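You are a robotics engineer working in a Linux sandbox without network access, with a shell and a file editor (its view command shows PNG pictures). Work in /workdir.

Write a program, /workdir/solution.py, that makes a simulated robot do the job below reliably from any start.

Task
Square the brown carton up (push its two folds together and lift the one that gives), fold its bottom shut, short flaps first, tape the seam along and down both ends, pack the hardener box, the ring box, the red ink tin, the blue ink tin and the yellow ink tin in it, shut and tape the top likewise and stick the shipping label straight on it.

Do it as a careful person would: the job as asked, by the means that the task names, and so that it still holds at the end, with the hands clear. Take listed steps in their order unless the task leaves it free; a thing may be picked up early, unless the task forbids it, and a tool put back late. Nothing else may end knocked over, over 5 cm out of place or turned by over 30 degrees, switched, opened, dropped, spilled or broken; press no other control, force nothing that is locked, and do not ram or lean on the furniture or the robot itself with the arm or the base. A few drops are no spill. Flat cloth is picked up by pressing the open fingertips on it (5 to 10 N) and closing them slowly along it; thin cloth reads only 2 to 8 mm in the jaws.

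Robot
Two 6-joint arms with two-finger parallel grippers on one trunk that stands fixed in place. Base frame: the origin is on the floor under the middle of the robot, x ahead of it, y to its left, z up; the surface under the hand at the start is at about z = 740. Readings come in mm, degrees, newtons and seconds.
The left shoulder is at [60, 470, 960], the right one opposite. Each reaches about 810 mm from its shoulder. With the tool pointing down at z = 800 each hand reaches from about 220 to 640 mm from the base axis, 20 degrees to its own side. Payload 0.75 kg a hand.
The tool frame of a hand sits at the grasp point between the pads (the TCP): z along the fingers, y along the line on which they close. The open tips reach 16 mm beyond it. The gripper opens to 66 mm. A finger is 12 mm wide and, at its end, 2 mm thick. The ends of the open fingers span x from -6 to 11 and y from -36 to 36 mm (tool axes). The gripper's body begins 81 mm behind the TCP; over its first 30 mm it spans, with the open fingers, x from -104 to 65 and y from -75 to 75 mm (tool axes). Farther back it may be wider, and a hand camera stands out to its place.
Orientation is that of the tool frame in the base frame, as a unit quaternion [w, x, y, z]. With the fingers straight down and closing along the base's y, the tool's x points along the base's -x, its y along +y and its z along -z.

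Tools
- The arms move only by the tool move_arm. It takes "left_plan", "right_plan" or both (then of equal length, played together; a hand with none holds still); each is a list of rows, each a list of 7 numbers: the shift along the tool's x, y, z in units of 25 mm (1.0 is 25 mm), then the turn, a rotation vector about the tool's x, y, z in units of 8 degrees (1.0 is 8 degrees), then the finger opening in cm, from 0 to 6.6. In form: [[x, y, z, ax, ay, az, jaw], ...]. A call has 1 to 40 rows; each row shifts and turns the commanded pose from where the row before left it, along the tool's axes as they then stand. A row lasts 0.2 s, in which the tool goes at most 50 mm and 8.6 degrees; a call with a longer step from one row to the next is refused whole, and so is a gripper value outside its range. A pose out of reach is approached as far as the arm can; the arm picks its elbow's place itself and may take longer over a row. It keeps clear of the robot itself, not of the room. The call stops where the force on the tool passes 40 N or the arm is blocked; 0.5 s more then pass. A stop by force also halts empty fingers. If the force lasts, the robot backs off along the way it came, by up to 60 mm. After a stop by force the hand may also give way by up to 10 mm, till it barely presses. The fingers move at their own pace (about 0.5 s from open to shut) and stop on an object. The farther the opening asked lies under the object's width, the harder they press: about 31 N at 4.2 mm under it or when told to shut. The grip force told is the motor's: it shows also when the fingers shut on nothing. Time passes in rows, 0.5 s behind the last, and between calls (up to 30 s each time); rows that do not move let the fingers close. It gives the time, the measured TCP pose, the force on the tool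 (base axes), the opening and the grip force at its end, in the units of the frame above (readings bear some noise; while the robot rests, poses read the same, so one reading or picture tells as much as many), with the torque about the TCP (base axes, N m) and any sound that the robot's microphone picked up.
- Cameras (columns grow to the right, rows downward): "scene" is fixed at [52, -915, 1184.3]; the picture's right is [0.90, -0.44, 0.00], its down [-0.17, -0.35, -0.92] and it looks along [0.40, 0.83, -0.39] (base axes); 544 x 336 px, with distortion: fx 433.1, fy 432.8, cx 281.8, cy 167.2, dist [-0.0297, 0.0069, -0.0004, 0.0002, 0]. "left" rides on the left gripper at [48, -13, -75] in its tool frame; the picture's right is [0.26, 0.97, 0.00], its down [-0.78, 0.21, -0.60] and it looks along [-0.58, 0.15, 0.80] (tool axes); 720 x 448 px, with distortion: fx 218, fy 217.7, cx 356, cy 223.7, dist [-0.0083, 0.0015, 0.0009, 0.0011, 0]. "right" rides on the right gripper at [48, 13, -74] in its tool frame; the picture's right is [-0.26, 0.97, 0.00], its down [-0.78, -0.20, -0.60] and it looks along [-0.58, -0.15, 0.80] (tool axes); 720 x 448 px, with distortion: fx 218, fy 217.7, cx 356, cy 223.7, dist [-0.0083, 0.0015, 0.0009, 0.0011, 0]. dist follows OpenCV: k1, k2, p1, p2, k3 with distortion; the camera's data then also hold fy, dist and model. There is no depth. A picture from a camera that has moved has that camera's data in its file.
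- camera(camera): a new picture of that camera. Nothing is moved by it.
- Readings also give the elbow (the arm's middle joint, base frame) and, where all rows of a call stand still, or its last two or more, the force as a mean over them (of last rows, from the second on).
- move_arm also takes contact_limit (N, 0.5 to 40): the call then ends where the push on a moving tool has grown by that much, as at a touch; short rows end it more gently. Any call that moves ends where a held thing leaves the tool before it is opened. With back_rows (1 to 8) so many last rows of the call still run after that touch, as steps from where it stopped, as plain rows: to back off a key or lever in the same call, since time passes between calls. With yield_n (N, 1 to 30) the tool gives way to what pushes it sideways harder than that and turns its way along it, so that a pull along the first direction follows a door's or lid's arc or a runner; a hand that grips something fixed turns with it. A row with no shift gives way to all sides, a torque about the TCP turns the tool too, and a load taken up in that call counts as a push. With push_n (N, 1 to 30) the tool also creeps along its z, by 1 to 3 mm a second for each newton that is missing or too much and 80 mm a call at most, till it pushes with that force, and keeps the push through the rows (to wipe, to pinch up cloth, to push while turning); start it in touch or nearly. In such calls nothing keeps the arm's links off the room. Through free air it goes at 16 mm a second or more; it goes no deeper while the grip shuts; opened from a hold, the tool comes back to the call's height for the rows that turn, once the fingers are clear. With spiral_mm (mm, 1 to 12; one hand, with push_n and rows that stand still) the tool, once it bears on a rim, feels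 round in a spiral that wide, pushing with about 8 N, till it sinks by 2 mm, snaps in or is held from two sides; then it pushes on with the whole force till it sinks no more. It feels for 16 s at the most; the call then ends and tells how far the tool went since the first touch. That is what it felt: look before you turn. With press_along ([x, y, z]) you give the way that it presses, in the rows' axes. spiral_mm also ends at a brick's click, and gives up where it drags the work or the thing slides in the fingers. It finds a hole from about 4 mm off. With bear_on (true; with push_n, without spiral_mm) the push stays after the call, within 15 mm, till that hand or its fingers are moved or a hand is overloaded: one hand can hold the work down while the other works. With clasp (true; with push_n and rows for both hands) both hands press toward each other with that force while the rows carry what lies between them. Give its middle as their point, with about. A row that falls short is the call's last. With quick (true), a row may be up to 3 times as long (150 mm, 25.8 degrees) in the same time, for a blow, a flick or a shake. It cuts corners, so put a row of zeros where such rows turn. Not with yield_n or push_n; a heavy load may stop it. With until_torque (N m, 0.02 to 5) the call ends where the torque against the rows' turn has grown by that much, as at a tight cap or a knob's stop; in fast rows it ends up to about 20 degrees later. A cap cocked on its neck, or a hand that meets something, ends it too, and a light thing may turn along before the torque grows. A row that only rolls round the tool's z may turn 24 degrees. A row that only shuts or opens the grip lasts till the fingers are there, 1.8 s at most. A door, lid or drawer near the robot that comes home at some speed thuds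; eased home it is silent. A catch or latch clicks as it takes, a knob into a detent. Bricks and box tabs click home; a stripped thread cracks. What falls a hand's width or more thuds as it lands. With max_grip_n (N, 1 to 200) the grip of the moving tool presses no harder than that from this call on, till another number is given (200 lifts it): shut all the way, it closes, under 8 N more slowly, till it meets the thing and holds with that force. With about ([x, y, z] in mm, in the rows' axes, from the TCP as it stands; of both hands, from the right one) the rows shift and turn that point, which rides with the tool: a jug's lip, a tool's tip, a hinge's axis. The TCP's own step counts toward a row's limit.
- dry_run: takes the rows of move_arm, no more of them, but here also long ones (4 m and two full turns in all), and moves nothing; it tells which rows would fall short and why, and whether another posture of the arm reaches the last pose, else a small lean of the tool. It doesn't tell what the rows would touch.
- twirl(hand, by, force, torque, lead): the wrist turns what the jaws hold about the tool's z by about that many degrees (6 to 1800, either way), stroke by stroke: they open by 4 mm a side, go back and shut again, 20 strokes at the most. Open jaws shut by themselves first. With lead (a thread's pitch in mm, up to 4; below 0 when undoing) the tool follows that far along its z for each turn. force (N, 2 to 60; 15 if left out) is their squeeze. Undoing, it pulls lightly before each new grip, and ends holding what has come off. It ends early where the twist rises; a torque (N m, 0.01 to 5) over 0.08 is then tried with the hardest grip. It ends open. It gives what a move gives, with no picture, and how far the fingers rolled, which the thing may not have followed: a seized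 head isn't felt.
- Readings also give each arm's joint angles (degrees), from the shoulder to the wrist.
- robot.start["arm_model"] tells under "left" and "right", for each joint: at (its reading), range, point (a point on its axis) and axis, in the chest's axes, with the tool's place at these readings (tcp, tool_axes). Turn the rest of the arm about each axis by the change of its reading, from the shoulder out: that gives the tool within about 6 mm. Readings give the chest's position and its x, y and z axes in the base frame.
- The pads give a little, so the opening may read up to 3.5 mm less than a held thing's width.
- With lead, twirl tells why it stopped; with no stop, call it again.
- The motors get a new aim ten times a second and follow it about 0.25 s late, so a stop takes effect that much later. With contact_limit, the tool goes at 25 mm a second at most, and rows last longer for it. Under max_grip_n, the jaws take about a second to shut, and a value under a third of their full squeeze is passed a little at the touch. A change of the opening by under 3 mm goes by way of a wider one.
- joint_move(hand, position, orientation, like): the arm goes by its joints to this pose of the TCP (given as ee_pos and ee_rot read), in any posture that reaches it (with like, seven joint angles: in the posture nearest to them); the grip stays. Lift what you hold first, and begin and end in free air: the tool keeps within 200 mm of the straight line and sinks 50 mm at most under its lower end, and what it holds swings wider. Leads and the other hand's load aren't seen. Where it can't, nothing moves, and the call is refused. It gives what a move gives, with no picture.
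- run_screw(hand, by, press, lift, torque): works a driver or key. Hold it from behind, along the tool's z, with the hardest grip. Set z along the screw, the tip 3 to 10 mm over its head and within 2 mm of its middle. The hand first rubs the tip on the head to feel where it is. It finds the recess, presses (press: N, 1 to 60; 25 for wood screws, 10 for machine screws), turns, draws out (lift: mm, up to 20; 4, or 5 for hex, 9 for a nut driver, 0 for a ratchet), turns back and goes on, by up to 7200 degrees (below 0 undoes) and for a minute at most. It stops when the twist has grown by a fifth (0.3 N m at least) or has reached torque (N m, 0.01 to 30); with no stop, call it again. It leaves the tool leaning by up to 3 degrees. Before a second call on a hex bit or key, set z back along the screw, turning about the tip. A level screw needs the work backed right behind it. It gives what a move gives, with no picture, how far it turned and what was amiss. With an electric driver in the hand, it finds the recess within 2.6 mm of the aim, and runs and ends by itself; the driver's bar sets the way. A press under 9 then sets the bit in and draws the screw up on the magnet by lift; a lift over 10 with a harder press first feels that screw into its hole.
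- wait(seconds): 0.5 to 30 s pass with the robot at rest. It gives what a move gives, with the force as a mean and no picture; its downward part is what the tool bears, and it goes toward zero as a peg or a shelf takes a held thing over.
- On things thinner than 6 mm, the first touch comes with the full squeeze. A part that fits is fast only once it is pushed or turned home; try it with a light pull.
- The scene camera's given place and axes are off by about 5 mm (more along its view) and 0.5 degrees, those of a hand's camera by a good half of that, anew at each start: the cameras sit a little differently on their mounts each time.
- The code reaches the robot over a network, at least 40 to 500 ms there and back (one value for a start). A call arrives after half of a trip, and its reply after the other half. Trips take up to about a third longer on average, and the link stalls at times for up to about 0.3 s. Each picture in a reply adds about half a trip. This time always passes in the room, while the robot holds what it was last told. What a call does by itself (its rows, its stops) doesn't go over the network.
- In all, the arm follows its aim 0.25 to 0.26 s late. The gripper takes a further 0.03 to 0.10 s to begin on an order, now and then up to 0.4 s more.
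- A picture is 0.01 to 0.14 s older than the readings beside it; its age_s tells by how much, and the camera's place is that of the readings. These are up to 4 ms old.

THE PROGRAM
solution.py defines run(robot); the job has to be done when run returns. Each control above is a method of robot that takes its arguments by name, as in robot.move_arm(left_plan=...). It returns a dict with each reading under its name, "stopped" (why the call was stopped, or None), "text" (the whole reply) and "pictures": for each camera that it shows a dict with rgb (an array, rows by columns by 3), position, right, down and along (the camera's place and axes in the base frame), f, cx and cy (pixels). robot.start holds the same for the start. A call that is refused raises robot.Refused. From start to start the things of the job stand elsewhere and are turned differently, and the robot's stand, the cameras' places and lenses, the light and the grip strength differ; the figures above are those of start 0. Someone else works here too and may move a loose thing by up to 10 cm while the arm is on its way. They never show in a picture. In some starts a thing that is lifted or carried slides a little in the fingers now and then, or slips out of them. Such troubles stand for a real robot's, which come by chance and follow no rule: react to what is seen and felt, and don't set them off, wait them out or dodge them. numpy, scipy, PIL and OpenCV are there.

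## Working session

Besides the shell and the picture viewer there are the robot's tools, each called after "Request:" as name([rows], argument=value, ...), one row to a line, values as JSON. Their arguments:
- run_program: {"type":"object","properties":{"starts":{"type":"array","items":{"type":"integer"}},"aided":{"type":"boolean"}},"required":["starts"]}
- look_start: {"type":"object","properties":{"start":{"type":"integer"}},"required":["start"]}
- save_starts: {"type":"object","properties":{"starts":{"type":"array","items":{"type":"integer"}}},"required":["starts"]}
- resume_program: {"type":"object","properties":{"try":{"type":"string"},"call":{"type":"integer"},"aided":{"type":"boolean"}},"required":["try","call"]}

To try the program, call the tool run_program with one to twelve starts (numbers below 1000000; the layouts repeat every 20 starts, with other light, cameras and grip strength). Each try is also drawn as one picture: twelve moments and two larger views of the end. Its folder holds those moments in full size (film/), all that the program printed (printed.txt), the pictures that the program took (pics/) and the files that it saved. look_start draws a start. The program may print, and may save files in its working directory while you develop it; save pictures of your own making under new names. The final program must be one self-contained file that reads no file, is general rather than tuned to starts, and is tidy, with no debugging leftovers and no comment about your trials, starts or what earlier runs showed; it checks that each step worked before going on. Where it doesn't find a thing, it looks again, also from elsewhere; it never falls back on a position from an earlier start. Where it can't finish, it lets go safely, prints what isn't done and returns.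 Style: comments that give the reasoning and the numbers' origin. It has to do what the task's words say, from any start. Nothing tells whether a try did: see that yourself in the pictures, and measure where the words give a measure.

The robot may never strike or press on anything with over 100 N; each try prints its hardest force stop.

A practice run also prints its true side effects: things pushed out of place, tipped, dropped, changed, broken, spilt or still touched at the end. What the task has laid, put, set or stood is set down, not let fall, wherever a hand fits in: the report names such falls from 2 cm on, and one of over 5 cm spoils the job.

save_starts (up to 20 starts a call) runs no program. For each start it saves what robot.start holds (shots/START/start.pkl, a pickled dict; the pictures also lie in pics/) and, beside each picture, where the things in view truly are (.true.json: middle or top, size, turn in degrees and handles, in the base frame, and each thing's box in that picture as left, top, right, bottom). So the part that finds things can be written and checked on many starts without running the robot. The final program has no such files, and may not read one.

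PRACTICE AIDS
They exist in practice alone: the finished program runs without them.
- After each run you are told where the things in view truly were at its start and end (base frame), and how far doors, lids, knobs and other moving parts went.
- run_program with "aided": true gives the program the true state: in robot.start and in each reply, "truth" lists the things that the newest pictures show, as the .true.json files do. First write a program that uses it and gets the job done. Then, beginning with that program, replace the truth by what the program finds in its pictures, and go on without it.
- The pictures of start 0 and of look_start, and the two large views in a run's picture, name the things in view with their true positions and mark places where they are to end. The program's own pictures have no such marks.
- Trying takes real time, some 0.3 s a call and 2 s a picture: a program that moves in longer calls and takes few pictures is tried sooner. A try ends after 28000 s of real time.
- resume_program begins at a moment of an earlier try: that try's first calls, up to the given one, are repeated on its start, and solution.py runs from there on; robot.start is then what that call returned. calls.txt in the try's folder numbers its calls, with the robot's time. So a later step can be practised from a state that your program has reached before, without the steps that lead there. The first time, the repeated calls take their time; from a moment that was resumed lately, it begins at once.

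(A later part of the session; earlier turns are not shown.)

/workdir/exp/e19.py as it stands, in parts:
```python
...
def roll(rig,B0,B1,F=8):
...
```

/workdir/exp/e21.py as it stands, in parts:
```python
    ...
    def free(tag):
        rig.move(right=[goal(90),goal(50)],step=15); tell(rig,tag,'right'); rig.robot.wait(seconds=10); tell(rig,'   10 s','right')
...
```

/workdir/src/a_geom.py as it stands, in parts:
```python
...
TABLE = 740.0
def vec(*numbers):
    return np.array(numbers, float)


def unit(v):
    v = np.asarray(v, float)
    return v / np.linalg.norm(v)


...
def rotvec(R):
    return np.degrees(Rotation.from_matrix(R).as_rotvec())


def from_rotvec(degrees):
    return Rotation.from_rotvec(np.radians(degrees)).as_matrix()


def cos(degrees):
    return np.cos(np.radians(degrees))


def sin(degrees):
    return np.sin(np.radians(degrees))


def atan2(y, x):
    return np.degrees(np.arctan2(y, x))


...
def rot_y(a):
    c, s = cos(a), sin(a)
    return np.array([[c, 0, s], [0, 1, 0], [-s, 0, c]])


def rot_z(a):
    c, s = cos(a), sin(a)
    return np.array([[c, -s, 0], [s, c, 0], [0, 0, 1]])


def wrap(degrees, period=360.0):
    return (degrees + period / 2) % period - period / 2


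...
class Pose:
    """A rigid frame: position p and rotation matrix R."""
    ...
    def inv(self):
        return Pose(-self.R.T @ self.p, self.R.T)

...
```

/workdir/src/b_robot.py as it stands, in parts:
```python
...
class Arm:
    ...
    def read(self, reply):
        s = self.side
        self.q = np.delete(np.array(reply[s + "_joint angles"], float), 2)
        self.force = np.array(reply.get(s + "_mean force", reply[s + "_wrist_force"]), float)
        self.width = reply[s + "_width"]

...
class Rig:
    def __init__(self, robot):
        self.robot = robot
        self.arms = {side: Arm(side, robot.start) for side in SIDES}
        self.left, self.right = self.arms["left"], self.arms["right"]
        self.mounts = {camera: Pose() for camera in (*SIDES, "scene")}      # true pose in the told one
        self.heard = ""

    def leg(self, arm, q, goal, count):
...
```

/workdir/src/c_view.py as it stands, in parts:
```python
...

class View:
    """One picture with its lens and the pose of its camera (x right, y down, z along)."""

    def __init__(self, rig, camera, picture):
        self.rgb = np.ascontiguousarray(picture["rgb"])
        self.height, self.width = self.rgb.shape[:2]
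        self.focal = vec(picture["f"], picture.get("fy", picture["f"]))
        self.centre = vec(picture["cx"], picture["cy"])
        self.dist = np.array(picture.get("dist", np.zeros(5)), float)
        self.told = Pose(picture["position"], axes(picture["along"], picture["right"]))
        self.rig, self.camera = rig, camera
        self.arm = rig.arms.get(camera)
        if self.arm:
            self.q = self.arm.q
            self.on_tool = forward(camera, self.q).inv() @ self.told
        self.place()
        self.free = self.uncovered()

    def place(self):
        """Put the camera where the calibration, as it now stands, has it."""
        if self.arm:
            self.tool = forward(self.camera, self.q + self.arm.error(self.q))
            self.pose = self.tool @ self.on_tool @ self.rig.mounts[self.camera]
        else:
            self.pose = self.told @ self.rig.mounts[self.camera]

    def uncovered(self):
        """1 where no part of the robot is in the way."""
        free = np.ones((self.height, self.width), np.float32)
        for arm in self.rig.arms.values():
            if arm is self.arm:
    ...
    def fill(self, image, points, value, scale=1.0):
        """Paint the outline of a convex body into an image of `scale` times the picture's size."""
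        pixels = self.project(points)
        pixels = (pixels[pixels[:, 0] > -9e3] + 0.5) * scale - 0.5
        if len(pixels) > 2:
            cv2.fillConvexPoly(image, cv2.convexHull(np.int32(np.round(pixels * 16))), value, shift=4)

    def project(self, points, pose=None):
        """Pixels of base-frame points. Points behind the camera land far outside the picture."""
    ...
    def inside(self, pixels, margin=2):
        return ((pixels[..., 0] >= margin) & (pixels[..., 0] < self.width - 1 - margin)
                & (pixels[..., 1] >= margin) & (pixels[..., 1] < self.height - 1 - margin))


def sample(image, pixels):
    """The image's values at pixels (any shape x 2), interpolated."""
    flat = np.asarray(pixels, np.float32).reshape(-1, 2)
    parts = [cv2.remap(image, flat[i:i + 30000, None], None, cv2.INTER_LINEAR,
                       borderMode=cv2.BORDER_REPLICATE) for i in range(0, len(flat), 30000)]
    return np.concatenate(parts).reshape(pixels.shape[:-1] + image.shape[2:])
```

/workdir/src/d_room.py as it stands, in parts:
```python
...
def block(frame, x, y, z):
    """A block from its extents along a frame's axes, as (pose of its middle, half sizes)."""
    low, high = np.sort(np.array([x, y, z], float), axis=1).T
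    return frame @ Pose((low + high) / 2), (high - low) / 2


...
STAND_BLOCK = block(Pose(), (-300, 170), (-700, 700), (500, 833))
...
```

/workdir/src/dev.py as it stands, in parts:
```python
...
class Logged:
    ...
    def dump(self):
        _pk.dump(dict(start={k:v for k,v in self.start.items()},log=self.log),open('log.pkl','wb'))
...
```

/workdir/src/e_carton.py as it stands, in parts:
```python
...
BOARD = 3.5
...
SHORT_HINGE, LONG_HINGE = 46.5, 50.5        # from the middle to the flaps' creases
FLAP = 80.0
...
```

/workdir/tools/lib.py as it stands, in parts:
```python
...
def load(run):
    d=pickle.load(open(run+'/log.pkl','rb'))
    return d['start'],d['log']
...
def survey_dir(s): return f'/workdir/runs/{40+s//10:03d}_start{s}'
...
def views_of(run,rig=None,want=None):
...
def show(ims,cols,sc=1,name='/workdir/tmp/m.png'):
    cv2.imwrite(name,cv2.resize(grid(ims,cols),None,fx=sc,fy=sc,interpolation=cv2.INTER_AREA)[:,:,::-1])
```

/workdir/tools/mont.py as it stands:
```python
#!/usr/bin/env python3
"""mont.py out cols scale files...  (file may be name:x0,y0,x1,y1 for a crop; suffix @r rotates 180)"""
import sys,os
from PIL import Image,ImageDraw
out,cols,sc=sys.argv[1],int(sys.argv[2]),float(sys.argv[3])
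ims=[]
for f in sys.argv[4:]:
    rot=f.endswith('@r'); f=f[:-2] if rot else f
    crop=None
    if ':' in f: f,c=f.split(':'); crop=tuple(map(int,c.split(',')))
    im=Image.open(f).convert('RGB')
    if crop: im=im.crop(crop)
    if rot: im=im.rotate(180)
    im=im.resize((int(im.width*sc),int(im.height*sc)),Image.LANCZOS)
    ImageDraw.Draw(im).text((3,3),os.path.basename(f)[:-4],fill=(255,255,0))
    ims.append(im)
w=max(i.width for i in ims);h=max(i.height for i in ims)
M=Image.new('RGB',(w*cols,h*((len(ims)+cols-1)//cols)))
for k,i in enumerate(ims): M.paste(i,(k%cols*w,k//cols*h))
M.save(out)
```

View /workdir/tmp/m.png

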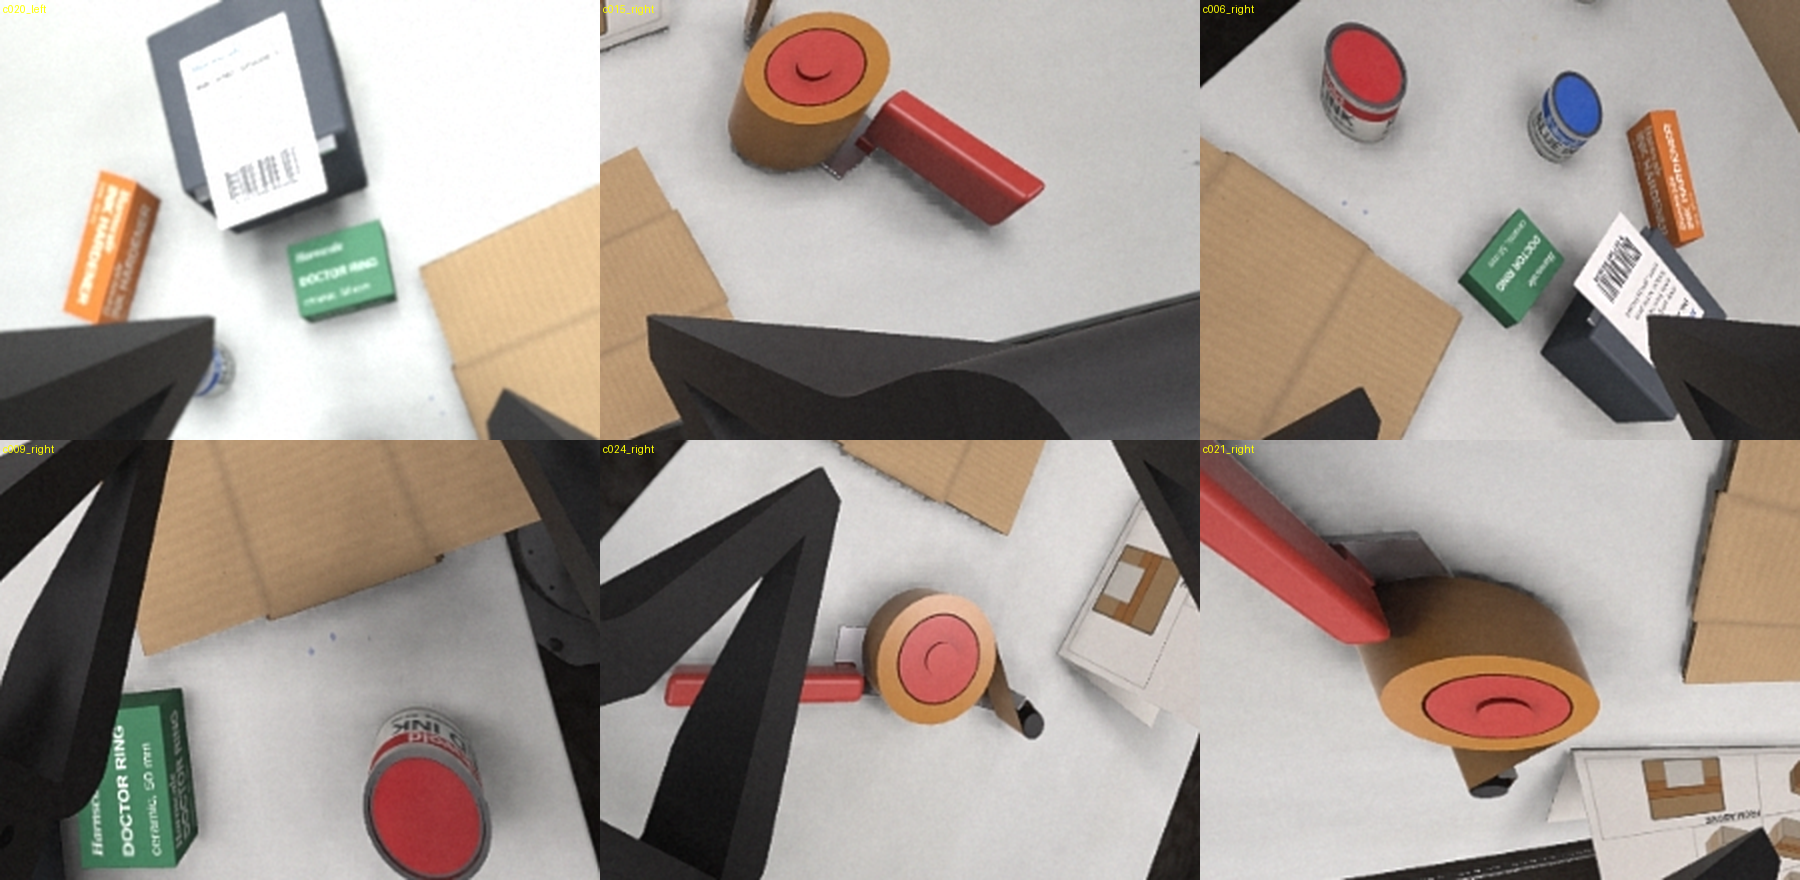

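```bash
cd /workdir; python3 - <<'E'
import re
p='src/c_view.py'; s=open(p).read()
s=s.replace('''

class View:''','''
# Paints once the table is white: hue, its tolerance, least and greatest saturation, least and
# greatest brightness (the table's is 1). The limits lie midway between a thing and its ground.
PAINTS = {"card": (32, 9, 0.18, 0.55, 0.25, 9), "taped card": (32, 10, 0.18, 9, 0.22, 9),
          "tape": (32, 9, 0.52, 9, 0.15, 9), "orange": (20, 8, 0.42, 9, 0.2, 9),
          "red": (356, 13, 0.22, 9, 0.2, 9), "yellow": (50, 10, 0.25, 9, 0.4, 9),
          "blue": (224, 16, 0.27, 9, 0.62, 9), "green": (145, 30, 0.25, 9, 0.12, 9),
          "dark": (0, 999, -9, 0.45, -9, 0.62), "light": (0, 999, -9, 0.15, 0.6, 9)}


def ramp(x, middle, width):
    return np.clip((x - middle) / width + 0.5, 0, 1)


class View:''')
s=s.replace('''        self.free = self.uncovered()
''','''        self.free = self.uncovered()
        self.paints = {}

    def paint(self, name):
        """How surely each pixel shows a paint, from 0 to 1."""
        if name not in self.paints:
            hue, tolerance, pale, deep, dark, bright = PAINTS[name]
            rgb = cv2.GaussianBlur(np.float32(self.rgb / self.rig.white[self.camera]), (0, 0), 0.6)
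            h, s, v = cv2.split(cv2.cvtColor(rgb, cv2.COLOR_RGB2HSV))
            self.paints[name] = np.minimum.reduce([
                ramp(np.abs(wrap(h - hue)), tolerance, -5), ramp(s, pale, 0.16), ramp(s, deep, -0.1),
                ramp(v, dark, 0.15), ramp(v, bright, -0.15)])
        return self.paints[name]
''')
open(p,'w').write(s)
p='src/b_robot.py'; s=open(p).read()
s=s.replace('''        self.heard = ""
''','''        self.white = {camera: np.full(3, 200.0) for camera in self.mounts}  # the table's colour
        self.heard = ""
''')
open(p,'w').write(s)
E
cat > src/f_fit.py <<'E'


# ----------------------------------------------------------------------------------------------
# Finding things: a model's outline is laid on the edges of its paint in several pictures.
# ----------------------------------------------------------------------------------------------

CUBE = np.array([(x, y, z) for x in (-1, 1) for y in (-1, 1) for z in (-1, 1)], float)


def corners(a_block):
    return a_block[0] @ (CUBE * a_block[1])


def drum(x, y, radius, heights):
    return np.array([(x + radius * cos(a), y + radius * sin(a), z) for z in heights for a in range(0, 360, 15)])


def hidden(eye, points, blocks):
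    """Whether a block stands between the eye and each point."""
    behind = np.zeros(points.shape[:-1], bool)
    for pose, half in blocks:
        start = pose.inv() @ eye
        way = pose.inv() @ points - start + 1e-9
        a, b = (-half - start) / way, (half - start) / way
        enters, leaves = np.minimum(a, b).max(-1), np.maximum(a, b).min(-1)
        behind |= (enters < leaves) & (leaves > 0) & (enters < 0.99)
    return behind


class Outline:
    """Points on the outline of some convex solids in a view, and the paint's edge near each,
    sought `reach` mm to both sides. `open` tells the points in sight, `found` those with an edge."""

    def __init__(self, view, solids, paint, reach, blocks=()):
        self.view = view
        vertices = np.vstack(solids)
        pixels = view.project(vertices)
        cover = np.zeros(view.free.shape, np.float32)
        rows, first = [np.zeros((0, 5))], 0
        for solid in solids:
            own = pixels[first:first + len(solid)]
            view.fill(cover, solid, 1)
            if own.min() > -9e3:
                hull = cv2.convexHull(np.float32(own), returnPoints=False)[:, 0]
                for i, j in zip(hull, np.roll(hull, -1)):
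                    side = own[j] - own[i]
                    count = int(np.clip(np.linalg.norm(side) / 6, 1, 40))
                    outward = unit(vec(side[1], -side[0]) + 1e-9)
                    rows.append([(first + i, first + j, (k + 0.5) / count, *outward) for k in range(count)])
            first += len(solid)
        rows = np.vstack(rows + [np.zeros(5)])
        self.ends, self.share, self.normal = rows[:, :2].astype(int), rows[:, 2:3], rows[:, 3:]
        points = self.points(vertices)
        at = view.project(points)
        self.open = (view.inside(at, 5) & (sample(cover, at + 2.5 * self.normal) < 0.3)
                     & (sample(cover, at - 1.5 * self.normal) > 0.5) & (sample(view.free, at) > 0.99)
                     & ~hidden(view.pose.p, points, blocks))
        self.mm = np.linalg.norm(points - view.pose.p, axis=1) / view.focal[0]      # per pixel
        offset, self.found = self.seek(at, view.paint(paint), np.clip(reach / self.mm, 3, 50))
        self.found &= self.open
        self.edge = at + offset[:, None] * self.normal
        if reach < 8:
            self.edge += self.sharpen()[:, None] * self.normal

    def points(self, vertices):
        return (1 - self.share) * vertices[self.ends[:, 0]] + self.share * vertices[self.ends[:, 1]]

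    def seek(self, at, paint, reach):
        """Along each normal, where the paint drops most from one stretch to the next."""
        span = 24 if reach.mean() < 8 else 12
        steps = np.arange(-30 - span, 30 + span) + 0.5
        line = at[:, None] + (steps * reach[:, None] / 30)[..., None] * self.normal[:, None]
        usable = self.view.inside(line) & (sample(self.view.free, line) > 0.99)

        def stretches(values):
            sums = np.cumsum(np.pad(values, ((0, 0), (1, 0))), axis=1)
            return (sums[:, span:] - sums[:, :-span]) / span

        means, sight = stretches(sample(paint, line)), stretches(usable)
        drop = (means[:, :-span] - means[:, span:]) * (sight[:, :-span] + sight[:, span:] > 1.99)
        best = np.argmax(drop - 0.2 * np.abs(np.linspace(-1, 1, 61)), axis=1)
        return (best - 30) * reach / 30, (drop[np.arange(len(at)), best] > 0.5) & (best % 60 > 0)

    def sharpen(self):
        """The last fraction of a pixel: where the colour is halfway from inside to outside."""
        steps = np.arange(-2.75, 3, 0.5)
        colours = sample(np.float32(self.view.rgb), self.edge[:, None] + steps[:, None] * self.normal[:, None])
        inner, outer = colours[:, :2].mean(1), colours[:, -2:].mean(1)
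        change = inner - outer
        part = ((colours - outer[:, None]) * change[:, None]).sum(2) / ((change ** 2).sum(1)[:, None] + 1)
        return np.clip(part, 0, 1).sum(1) * 0.5 - 3

    def misses(self, vertices):
        """Pixels from the model's outline to the edges found."""
        at = self.view.project(self.points(vertices)[self.found])
        return ((at - self.edge[self.found]) * self.normal[self.found]).sum(1)


def fit(views, parts, start, spread, blocks=(), reaches=(25, 15, 9, 5, 4)):
    """The numbers at which a model suits the views best, and the share of its outline in sight
    that then lies on an edge. parts(numbers) lists its paints, each with its solids; `spread` is
    how far each number may be expected to lie from `start`."""
    start, spread = np.array(start, float), np.array(spread, float)
    change = np.zeros(len(start))
    for reach in reaches:
        outlines = [[Outline(view, solids, paint, reach, blocks) for view in views]
                    for paint, solids in parts(start + change * spread)]
        scale = max(0.7, reach / 6)

        def misses(trial):
            shapes = [np.vstack(solids) for _, solids in parts(start + trial * spread)]
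            return np.concatenate([o.misses(shape) for shape, group in zip(shapes, outlines) for o in group])

        def cost(trial):
            # Stray edges count less and less. Neighbouring points err alike, hence the 0.4.
            m = misses(trial)
            return np.r_[0.4 * np.sign(m) * np.sqrt(np.log1p((m / scale) ** 2)), trial]

        change = least_squares(cost, change, method="lm", diff_step=None, max_nfev=6 * (len(start) + 1),
                               xtol=1e-3, ftol=1e-3).x
    in_sight = sum(o.open.sum() for group in outlines for o in group)
    return start + change * spread, (np.abs(misses(change)) < 2).sum() / max(in_sight, 12)


class Plan:
    """A paint as seen from above on a level plane: from -1 (absent in all views) to 1."""

    CELL = 3.0

    def __init__(self, views, paint, z, x=(130, 760), y=(-820, 520), blocks=()):
        xs, ys = np.meshgrid(np.arange(*x, self.CELL), np.arange(*y, self.CELL), indexing="ij")
        self.points = np.stack([xs, ys, np.full(xs.shape, z)], -1)
        votes, weights = np.zeros(xs.shape), np.full(xs.shape, 0.1)
        for view in views:
            pixels, ray = view.project(self.points), view.pose.p - self.points
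            # Steep views count more: in them an error of height or of tilt shifts things least.
            weight = (view.inside(pixels) * sample(view.free, pixels) * ray[..., 2] ** 2 / (ray ** 2).sum(-1)
                      * ~hidden(view.pose.p, self.points, [STAND_BLOCK, *blocks]))
            votes += weight * (2 * sample(view.paint(paint), pixels) - 1)
            weights += weight
        self.image = np.float32(votes / weights)

    def match(self, faces, yaws, rim=20):
        """x, y and yaw at which convex faces with a bare rim round them suit best, and how well."""
        half = int((max(np.linalg.norm(face[:, :2], axis=1).max() for face in faces) + rim) / self.CELL) + 1
        padded, best = np.pad(self.image, half), (None, -9)
        for yaw in yaws:
            inner = np.zeros((2 * half + 1,) * 2, np.float32)
            for face in faces:
                cells = (face @ rot_z(yaw).T)[:, 1::-1] / self.CELL + half
                cv2.fillConvexPoly(inner, cv2.convexHull(np.int32(np.round(cells))), 1)
            size = 2 * int(rim / self.CELL) + 1
            outer = cv2.dilate(inner, cv2.getStructuringElement(cv2.MORPH_ELLIPSE, (size, size))) - inner
            score = cv2.matchTemplate(padded, (inner / inner.sum() - outer / outer.sum()) / 2, cv2.TM_CCORR)
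            if score.max() > best[1]:
                best = vec(*self.points[np.unravel_index(score.argmax(), score.shape)][:2], yaw), score.max()
        return best
E
cat > src/g_things.py <<'E'


# ----------------------------------------------------------------------------------------------
# The things on the table
# ----------------------------------------------------------------------------------------------

def on_table(x, y, yaw, height=0.0):
    return Pose((x, y, TABLE + height), rot_z(yaw))


def slab(x, y, z):
    return corners(block(Pose(), x, y, z))


def flat_solids():
    """The flat carton. Its frame sits on the table under the middle of the front wall, x from the
    left fold (-110) to the right one (270). The two end walls slope by 2 degrees."""
    solids = []
    for left, length, z, rise, hinge in ((-110, 220, 0, 0, LONG_HINGE), (50, 220, 8.8, 0, LONG_HINGE),
                                         (-110, 160, 3.5, 5.3, SHORT_HINGE), (110, 160, 0, 5.3, SHORT_HINGE)):
        frame = Pose((left, 0, z), rot_y(-atan2(rise, length)))
        solids += [frame @ slab((0, length), (-hinge, hinge), (0, BOARD)),
                   frame @ slab((2, length - 2), (-hinge - FLAP, hinge + FLAP), (0, BOARD))]
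    return solids


FLAT = flat_solids()
E
cat > src/h_survey.py <<'E'


# ----------------------------------------------------------------------------------------------
# Survey and calibration
# ----------------------------------------------------------------------------------------------

def whiten(rig, views):
    """Take the light grey table as each camera's white."""
    spots = np.array([(x, y, TABLE) for x in range(320, 600, 10) for y in range(-700, 350, 10)])
    for camera in rig.white:
        colours = []
        for view in views:
            if view.camera == camera:
                pixels = view.project(spots)
                colours.append(sample(view.rgb, pixels)[view.inside(pixels) & (sample(view.free, pixels) > 0.99)])
        colours = np.vstack(colours)
        low, high = colours.min(1), colours.max(1)
        rig.white[camera] = np.median(colours[(low > 0.75 * high) & (low > 90) & (high < 250)], axis=0)


def calibrate(rig, views, place):
    """Fit the errors of joints and camera mounts, with the flat carton's place, to its outline.
    The spreads are the sizes that such errors are said to have."""
    mount = [2, 2, 2, 0.25, 0.25, 0.25]
    spread = [15, 15, 4] + 2 * ([1.2] * 3 + [2.5] * 3 + [0.2, 0.3, 1, 0.6] + mount) + [5, 5, 10, 0.5, 0.5, 0.5]

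    def parts(numbers):
        for arm, own in zip(rig.arms.values(), (numbers[3:19], numbers[19:35])):
            arm.offsets, arm.sag = own[:6], np.r_[0, own[6:10], 0]
            rig.mounts[arm.side] = Pose(own[10:13], from_rotvec(own[13:]))
        rig.mounts["scene"] = Pose(numbers[35:38], from_rotvec(numbers[38:]))
        for view in views:
            view.place()
        return [("card", [on_table(*numbers[:3]) @ solid for solid in FLAT])]

    numbers, agreement = fit(views, parts, np.r_[place, np.zeros(38)], spread, [STAND_BLOCK],
                             reaches=(45, 30, 20, 12, 7, 4, 4))
    parts(numbers)
    return numbers[:3], agreement
E
cat > tmp/t1.py <<'E'
exec(open('tools/lib.py').read())
import time
np.set_printoptions(precision=2)
for s in map(int,sys.argv[1:]):
    t0=time.time(); rig,V,T=views_of(survey_dir(s)); whiten(rig,V)
    place,score=Plan(V,'card',750).match(FLAT,range(-150,-30,3)); t1=time.time()
    x,ag=calibrate(rig,V,place); t=T['brown carton']; b=T['brown carton back wall']
    tr=vec(*t['centre'][:2],atan2(b['pivot'][1]-t['centre'][1],b['pivot'][0]-t['centre'][0]))
    print(s,(place-tr).round(),'%.2f'%score,x-tr,'%.2f'%ag,'t %.1f %.1f'%(t1-t0,time.time()-t1))
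    for a in rig.arms.values(): print('    ',a.offsets,a.sag[1:5],rig.mounts[a.side].p,rotvec(rig.mounts[a.side].R))
    pickle.dump(dict(cal={k:(a.offsets,a.sag) for k,a in rig.arms.items()},mounts={k:(m.p,m.R) for k,m in rig.mounts.items()},white=rig.white,flat=x),open(f'tmp/cal{s}.pkl','wb'))
E
export OMP_NUM_THREADS=1; python3 tmp/t1.py 4 0
```

```text
4 [ 2.  5. -3.] 0.63 [0.9  0.07 0.51] 0.90 t 0.9 5.7
     [-0.94 -0.15 -0.06  2.64 -1.37  1.67] [-0.02  0.18 -0.01  0.09] [ 0.68  2.14 -2.47] [-0.33  0.17  0.1 ]
     [ 1.07 -0.68  0.3  -1.35 -2.23 -0.62] [0.08 0.04 0.3  0.07] [-0.29 -1.97  1.45] [-0.08  0.09  0.06]
0 [-5.  0.  3.] 0.68 [-7.76  2.09  0.42] 0.87 t 0.8 5.8
     [ 1.61  0.49 -0.45 -4.27  0.45  0.43] [0.   0.17 0.17 0.41] [2.06 0.48 1.58] [0.02 0.18 0.1 ]
     [ 0.88 -0.23 -0.13 -0.87  1.17  1.97] [0.04 0.1  0.3  0.06] [0.41 0.19 1.39] [-0.1   0.11  0.09]
```

```bash
cd /workdir; export OMP_NUM_THREADS=1; (python3 tmp/t1.py 0 1 2 3 4 5 6 7 8 9 > tmp/o1 &  python3 tmp/t1.py 10 11 12 13 14 15 16 17 18 19 > tmp/o2; wait); cat tmp/o1 tmp/o2 | grep -v '^   '; cat >> tools/lib.py <<'E'
def calibrated(s):
    rig,V,T=views_of(survey_dir(s)); d=pickle.load(open(f'/workdir/tmp/cal{s}.pkl','rb')); rig.white=d['white']
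    for k,a in rig.arms.items(): a.offsets,a.sag=d['cal'][k]
    for k,m in d['mounts'].items(): rig.mounts[k]=Pose(*m)
    for v in V: v.place()
    return rig,V,T,d['flat']
def drawn(v,parts,blocks=(),reach=4,crop=None,z=2):
    im=cv2.resize(v.rgb,None,fx=z,fy=z,interpolation=cv2.INTER_CUBIC); allp=[]
    for paint,solids in parts:
        o=Outline(v,solids,paint,reach,blocks); at=v.project(o.points(np.vstack(solids)))
        for a,e,op,f in zip(at,o.edge,o.open,o.found):
            if op: cv2.circle(im,tuple(np.int32(np.round((a+.5)*z-.5))),1,(0,255,0) if f and np.linalg.norm(a-e)<2 else (255,0,255),-1); allp.append(a)
    if crop:
        c=np.mean(allp,0) if allp else vec(360,224); x=int(np.clip(c[0]-crop/2,0,v.width-crop)*z); y=int(np.clip(c[1]-crop/2,0,v.height-crop)*z)
        im=im[y:y+int(crop*z),x:x+int(crop*z)]
    return im
E
python3 - <<'E'
exec(open('tools/lib.py').read())
rig,V,T,x=calibrated(0)
show([drawn(v,[('card',[on_table(*x)@s for s in FLAT])],[STAND_BLOCK],z=1) for v in (V[0],V[1],V[3],V[5],V[8],V[12])],3,0.9)
print(T['brown carton'],T['brown carton back wall'],x)
st,L=load(survey_dir(0)); print([t for t in st['truth'] if t['name']=='brown carton'])
E
```

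```text
0 [-5.  0.  3.] 0.68 [-7.76  2.09  0.42] 0.87 t 0.8 5.1
1 [ 5. 11. -1.] 0.63 [ 2.24 -0.28 -0.29] 0.91 t 0.7 4.4
2 [ -2. -14.  -0.] 0.61 [0.17 0.84 0.83] 0.86 t 0.7 4.8
3 [-6.  5.  2.] 0.65 [3.32 5.63 1.06] 0.89 t 0.7 5.0
4 [ 2.  5. -3.] 0.63 [0.9  0.07 0.51] 0.90 t 0.7 4.9
5 [-15. -18.  -1.] 0.49 [-2.58  3.42  0.16] 0.95 t 0.7 4.8
6 [-3. -1. -0.] 0.74 [-5.24  0.76  0.29] 0.93 t 0.7 4.6
7 [ 6.  8. -1.] 0.55 [ 9.65 -1.69  0.55] 0.90 t 0.7 5.2
8 [-10.  -4.   4.] 0.61 [-6.21  0.44  0.27] 0.88 t 0.7 5.6
9 [-1. -2. -0.] 0.65 [ 0.02 -2.56 -0.51] 0.89 t 0.7 5.1
10 [ 7. -5.  3.] 0.64 [-2.73 -1.04 -0.19] 0.88 t 0.9 5.1
11 [-2. -2.  1.] 0.68 [-1.81  0.79  0.16] 0.91 t 0.7 4.5
12 [ 4. -4. -3.] 0.61 [-2.66  0.23  0.27] 0.92 t 0.7 4.7
13 [ 6. 17. -3.] 0.62 [-8.04  2.46 -0.25] 0.87 t 0.7 5.1
14 [ -3. -10.   0.] 0.62 [2.59 7.51 1.17] 0.94 t 0.7 4.7
15 [ 2. -2. -1.] 0.67 [-2.01 -0.61 -0.  ] 0.90 t 0.7 5.1
16 [ 10. -17.   3.] 0.50 [-4.85 -1.92 -0.26] 0.88 t 0.7 5.9
17 [-12.   6.   1.] 0.61 [-2.44  1.14  0.53] 0.89 t 0.8 5.4
18 [  9. -10.   2.] 0.62 [-1.87  1.72  0.32] 0.90 t 0.7 5.3
19 [-7.  0.  0.] 0.58 [-3.12 -0.69  0.42] 0.87 t 0.7 5.1
{'name': 'brown carton', 'centre': [351.0, -196.0, 742.0], 'size': [220.0, 101.0, 4.0], 'yaw': -81.0, 'tilt': 0, 'foot_top_z': [740.0, 743.0]} {'name': 'brown carton back wall', 'centre': [376.0, -354.0, 751.0], 'moves': 'turns', 'axis': [-0.99, -0.15, 0.0], 'pivot': [393.0, -463.0, 749.0], 'now': 178.0, 'shut_open': [90.0, 0.0]} [ 343.2 -193.9  -80.6]
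[{'name': 'brown carton', 'centre': [351.0, -196.0, 742.0], 'size': [220.0, 101.0, 4.0], 'yaw': -81.0, 'tilt': 0, 'foot_top_z': [740.0, 743.0]}]
```

View /workdir/tmp/m.png

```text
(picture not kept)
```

```bash
cd /workdir; export OMP_NUM_THREADS=1; cat > tmp/t2.py <<'E'
exec(open('tools/lib.py').read())
np.set_printoptions(precision=2)
# per-view free camera pose: residual by place on the carton => model mismatch
import collections
acc=collections.defaultdict(list)
for s in (0,3,7,8,13,14):
    rig,V,T,x=calibrated(s); F=on_table(*x); sol=[F@a for a in FLAT]; vert=np.vstack(sol)
    for v in V[:16]:
        p0=v.pose
        def parts(n):
            v.pose=p0@Pose(n[:3],from_rotvec(n[3:])); return [('card',sol)]
        o=Outline(v,sol,'card',4,[STAND_BLOCK])
        if o.found.sum()<60: continue
        m0=np.median(np.abs(o.misses(vert)))
        n,ag=fit([v],parts,np.zeros(6),[8,8,8,2,2,2],[STAND_BLOCK],(7,4,4)); parts(n)
        o=Outline(v,sol,'card',4,[STAND_BLOCK]); m=o.misses(vert); P=F.inv()@o.points(vert)[o.found]
        if s==0: print(v.n,v.camera,n,len(m),'%.2f -> %.2f'%(m0,np.median(np.abs(m))))
        for p,mm,k in zip(P,m,o.mm[o.found]):
            key=('end' if min(abs(p[0]+109),abs(p[0]-269))<1.5 else 'side',int(p[0]//55*55),int(np.sign(p[1])*(abs(p[1])>52)),int(p[2]//3*3))
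            acc[key].append(mm*k)
for k in sorted(acc):
    if len(acc[k])>25: print(k,len(acc[k]),'%.2f'%np.median(acc[k]),'%.2f'%np.median(np.abs(acc[k]-np.median(acc[k]))))
E
python3 tmp/t2.py
```

```text
2 left [-1.7  -1.34 -1.   -0.75  0.36 -0.1 ] 103 0.77 -> 0.63
3 right [-2.83  5.05 -1.43  0.58  0.39  0.72] 192 0.71 -> 0.40
5 left [-1.31 -2.54  3.15  0.07  0.01  0.2 ] 99 0.82 -> 0.61
6 right [-0.84 -1.16  1.32 -0.04 -0.05 -0.02] 159 0.60 -> 0.37
8 left [-2.33  4.91  1.15  0.46 -0.31 -0.73] 91 0.84 -> 0.43
9 right [ 1.61  2.84  1.32  0.5  -0.35  0.32] 155 0.64 -> 0.58
11 left [-3.63  2.01  6.67  0.49  0.02  0.66] 105 0.62 -> 0.55
12 right [ 2.15  3.22 -2.69  0.29 -0.46 -0.21] 100 0.43 -> 0.15
14 left [-0.34 -1.56  4.71  0.14  0.4   0.33] 95 0.27 -> 0.16
15 right [-0.4   1.6   0.35  0.28  0.07  0.26] 133 0.42 -> 0.22
17 left [ 0.44  6.8   0.64  0.15 -0.01 -0.4 ] 60 0.80 -> 0.34
18 right [ 3.63 -1.9   2.79 -0.11  0.06 -0.1 ] 118 0.60 -> 0.49
20 left [ 3.06  8.52  4.32  0.89  0.07 -1.11] 147 1.42 -> 0.31
21 right [-1.26 -0.63 -1.38 -0.17  0.28 -0.09] 131 0.68 -> 0.55
23 left [ 3.17  0.4   1.78 -0.31  0.06 -0.47] 113 0.60 -> 0.23
24 right [ 1.67 -3.95  1.62 -0.34 -0.17 -0.16] 183 0.54 -> 0.47
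('end', -165, 0, 0) 105 0.80 0.69
('end', -165, 0, 3) 180 -1.42 0.86
('end', -165, 0, 6) 353 0.12 0.51
('end', -110, -1, 0) 113 2.28 0.56
('end', -110, -1, 3) 255 0.09 0.93
('end', -110, -1, 6) 208 2.44 0.53
('end', -110, 0, 0) 540 -0.39 0.97
('end', -110, 0, 3) 461 -2.06 0.78
('end', -110, 0, 6) 275 -1.17 1.03
('end', -110, 1, 0) 216 1.93 0.62
('end', -110, 1, 3) 439 -0.17 0.78
('end', -110, 1, 6) 293 2.11 0.55
('end', 220, -1, 3) 75 1.74 0.63
('end', 220, -1, 6) 241 0.17 1.10
('end', 220, -1, 12) 298 1.91 1.05
('end', 220, 0, 3) 230 -1.28 1.23
('end', 220, 0, 6) 497 -2.05 0.89
('end', 220, 0, 9) 26 0.54 0.53
('end', 220, 0, 12) 967 -0.08 0.98
('end', 220, 1, 3) 82 1.45 0.56
('end', 220, 1, 6) 268 -0.04 0.78
('end', 220, 1, 12) 378 2.10 0.80
('side', -110, -1, 0) 71 0.12 0.34
('side', -110, -1, 3) 139 0.19 0.34
('side', -110, -1, 6) 82 -0.21 0.37
('side', -110, 1, 0) 39 -0.05 0.22
('side', -110, 1, 3) 256 0.41 0.49
('side', -110, 1, 6) 202 -0.15 0.67
('side', -55, -1, 0) 81 0.08 0.31
('side', -55, -1, 3) 141 -0.12 0.44
('side', -55, -1, 9) 113 -0.18 0.45
('side', -55, 1, 0) 52 -0.04 0.19
('side', -55, 1, 3) 255 -0.03 0.59
('side', -55, 1, 9) 205 -0.12 0.43
('side', 0, -1, 0) 98 -0.07 0.54
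('side', 0, -1, 3) 146 -0.09 0.61
('side', 0, -1, 9) 146 -0.23 0.50
('side', 0, 1, 0) 57 0.04 0.33
('side', 0, 1, 3) 214 -0.26 0.72
('side', 0, 1, 9) 184 -0.06 0.34
('side', 0, 1, 12) 35 -0.18 0.34
('side', 55, -1, 0) 103 -0.32 0.84
('side', 55, -1, 3) 37 -1.66 1.12
('side', 55, -1, 6) 86 -1.30 1.32
('side', 55, -1, 12) 158 0.09 0.21
('side', 55, 1, 0) 65 -0.14 0.56
('side', 55, 1, 3) 68 -0.89 0.54
('side', 55, 1, 6) 35 -1.03 0.78
('side', 55, 1, 12) 302 0.08 0.20
('side', 110, -1, 0) 70 0.47 1.37
('side', 110, -1, 6) 104 0.25 0.59
('side', 110, -1, 12) 154 -0.02 0.23
('side', 110, 1, 6) 42 0.46 0.53
('side', 110, 1, 12) 258 -0.03 0.18
('side', 165, -1, 0) 38 0.27 1.16
('side', 165, -1, 6) 119 0.07 0.63
('side', 165, -1, 12) 139 -0.21 0.34
('side', 165, 1, 6) 40 0.82 0.86
('side', 165, 1, 12) 258 -0.06 0.20
('side', 220, -1, 3) 40 -0.54 0.43
('side', 220, -1, 6) 116 0.11 0.39
('side', 220, -1, 12) 86 -0.13 0.38
('side', 220, 1, 6) 39 0.21 1.05
('side', 220, 1, 12) 201 0.03 0.28
```

```bash
cd /workdir; export OMP_NUM_THREADS=1; cat > tmp/t3.py <<'E'
exec(open('tools/lib.py').read())
np.set_printoptions(precision=2)
def flat(d):
    # d: wall overlength, long flap inset, short flap inset, thickness, flap length
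    over,il,ish,th,fl=d; solids=[]
    for left,length,z,rise,hinge,ins in ((-110,220,0,0,LONG_HINGE,il),(50,220,8.8,0,LONG_HINGE,il),(-110,160,3.5,5.3,SHORT_HINGE,ish),(110,160,0,5.3,SHORT_HINGE,ish)):
        frame=Pose((left,0,z+1.75),rot_y(-atan2(rise,length)))
        solids+=[frame@slab((-over,length+over),(-hinge,hinge),(-th/2,th/2)),frame@slab((ins,length-ins),(-hinge-fl,hinge+fl),(-th/2,th/2))]
    return solids
for s in (4,11,14):
    rig,V,T,x=calibrated(s); F=on_table(*x)
    V=[v for v in V[:16] if Outline(v,[F@a for a in FLAT],'card',4,[STAND_BLOCK]).found.sum()>110]; P0=[v.pose for v in V]
    def parts(n):
        for k,v in enumerate(V): v.pose=P0[k]@Pose(n[5+6*k:8+6*k],from_rotvec(n[8+6*k:11+6*k]))
        return [('card',[F@a for a in flat(n[:5])])]
    n,ag=fit(V,parts,np.r_[0,3,3,3.5,80,np.zeros(6*len(V))],[2,2,2,1,.01]+[8,8,8,2,2,2]*len(V),[STAND_BLOCK],(7,4,4,4)); print(s,len(V),n[:5],ag)
    p=parts(n); print([round(float(np.median(np.abs(Outline(v,p[0][1],'card',4,[STAND_BLOCK]).misses(np.vstack(p[0][1]))))),2) for v in V])
E
python3 tmp/t3.py; python3 tools/mont.py tmp/m.png 3 5 runs/040_start4/c003_right.png:0,0,130,110 runs/040_start0/c021_right.png:230,30,360,140 runs/040_start0/c009_right.png:260,260,390,370 runs/040_start0/c003_right.png:300,150,430,260 runs/040_start0/c006_right.png:0,90,130,200 runs/040_start0/c002_left.png:200,60,330,170
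```

```text
4 10 [-0.19  3.99  3.89  3.71 80.  ] 0.9783368273934312
[0.15, 0.14, 0.48, 0.21, 0.3, 0.27, 0.17, 0.73, 0.22, 0.42]
11 11 [-0.19  3.48  4.34  3.85 80.  ] 0.9754716981132076
[0.3, 0.28, 0.51, 0.16, 0.18, 0.35, 0.3, 0.2, 0.44, 0.2, 0.37]
14 11 [ 0.17  3.72  2.83  3.77 80.  ] 0.9745862884160756
[0.3, 0.22, 0.3, 0.41, 0.17, 0.27, 0.35, 0.2, 0.56, 0.21, 0.34]
```

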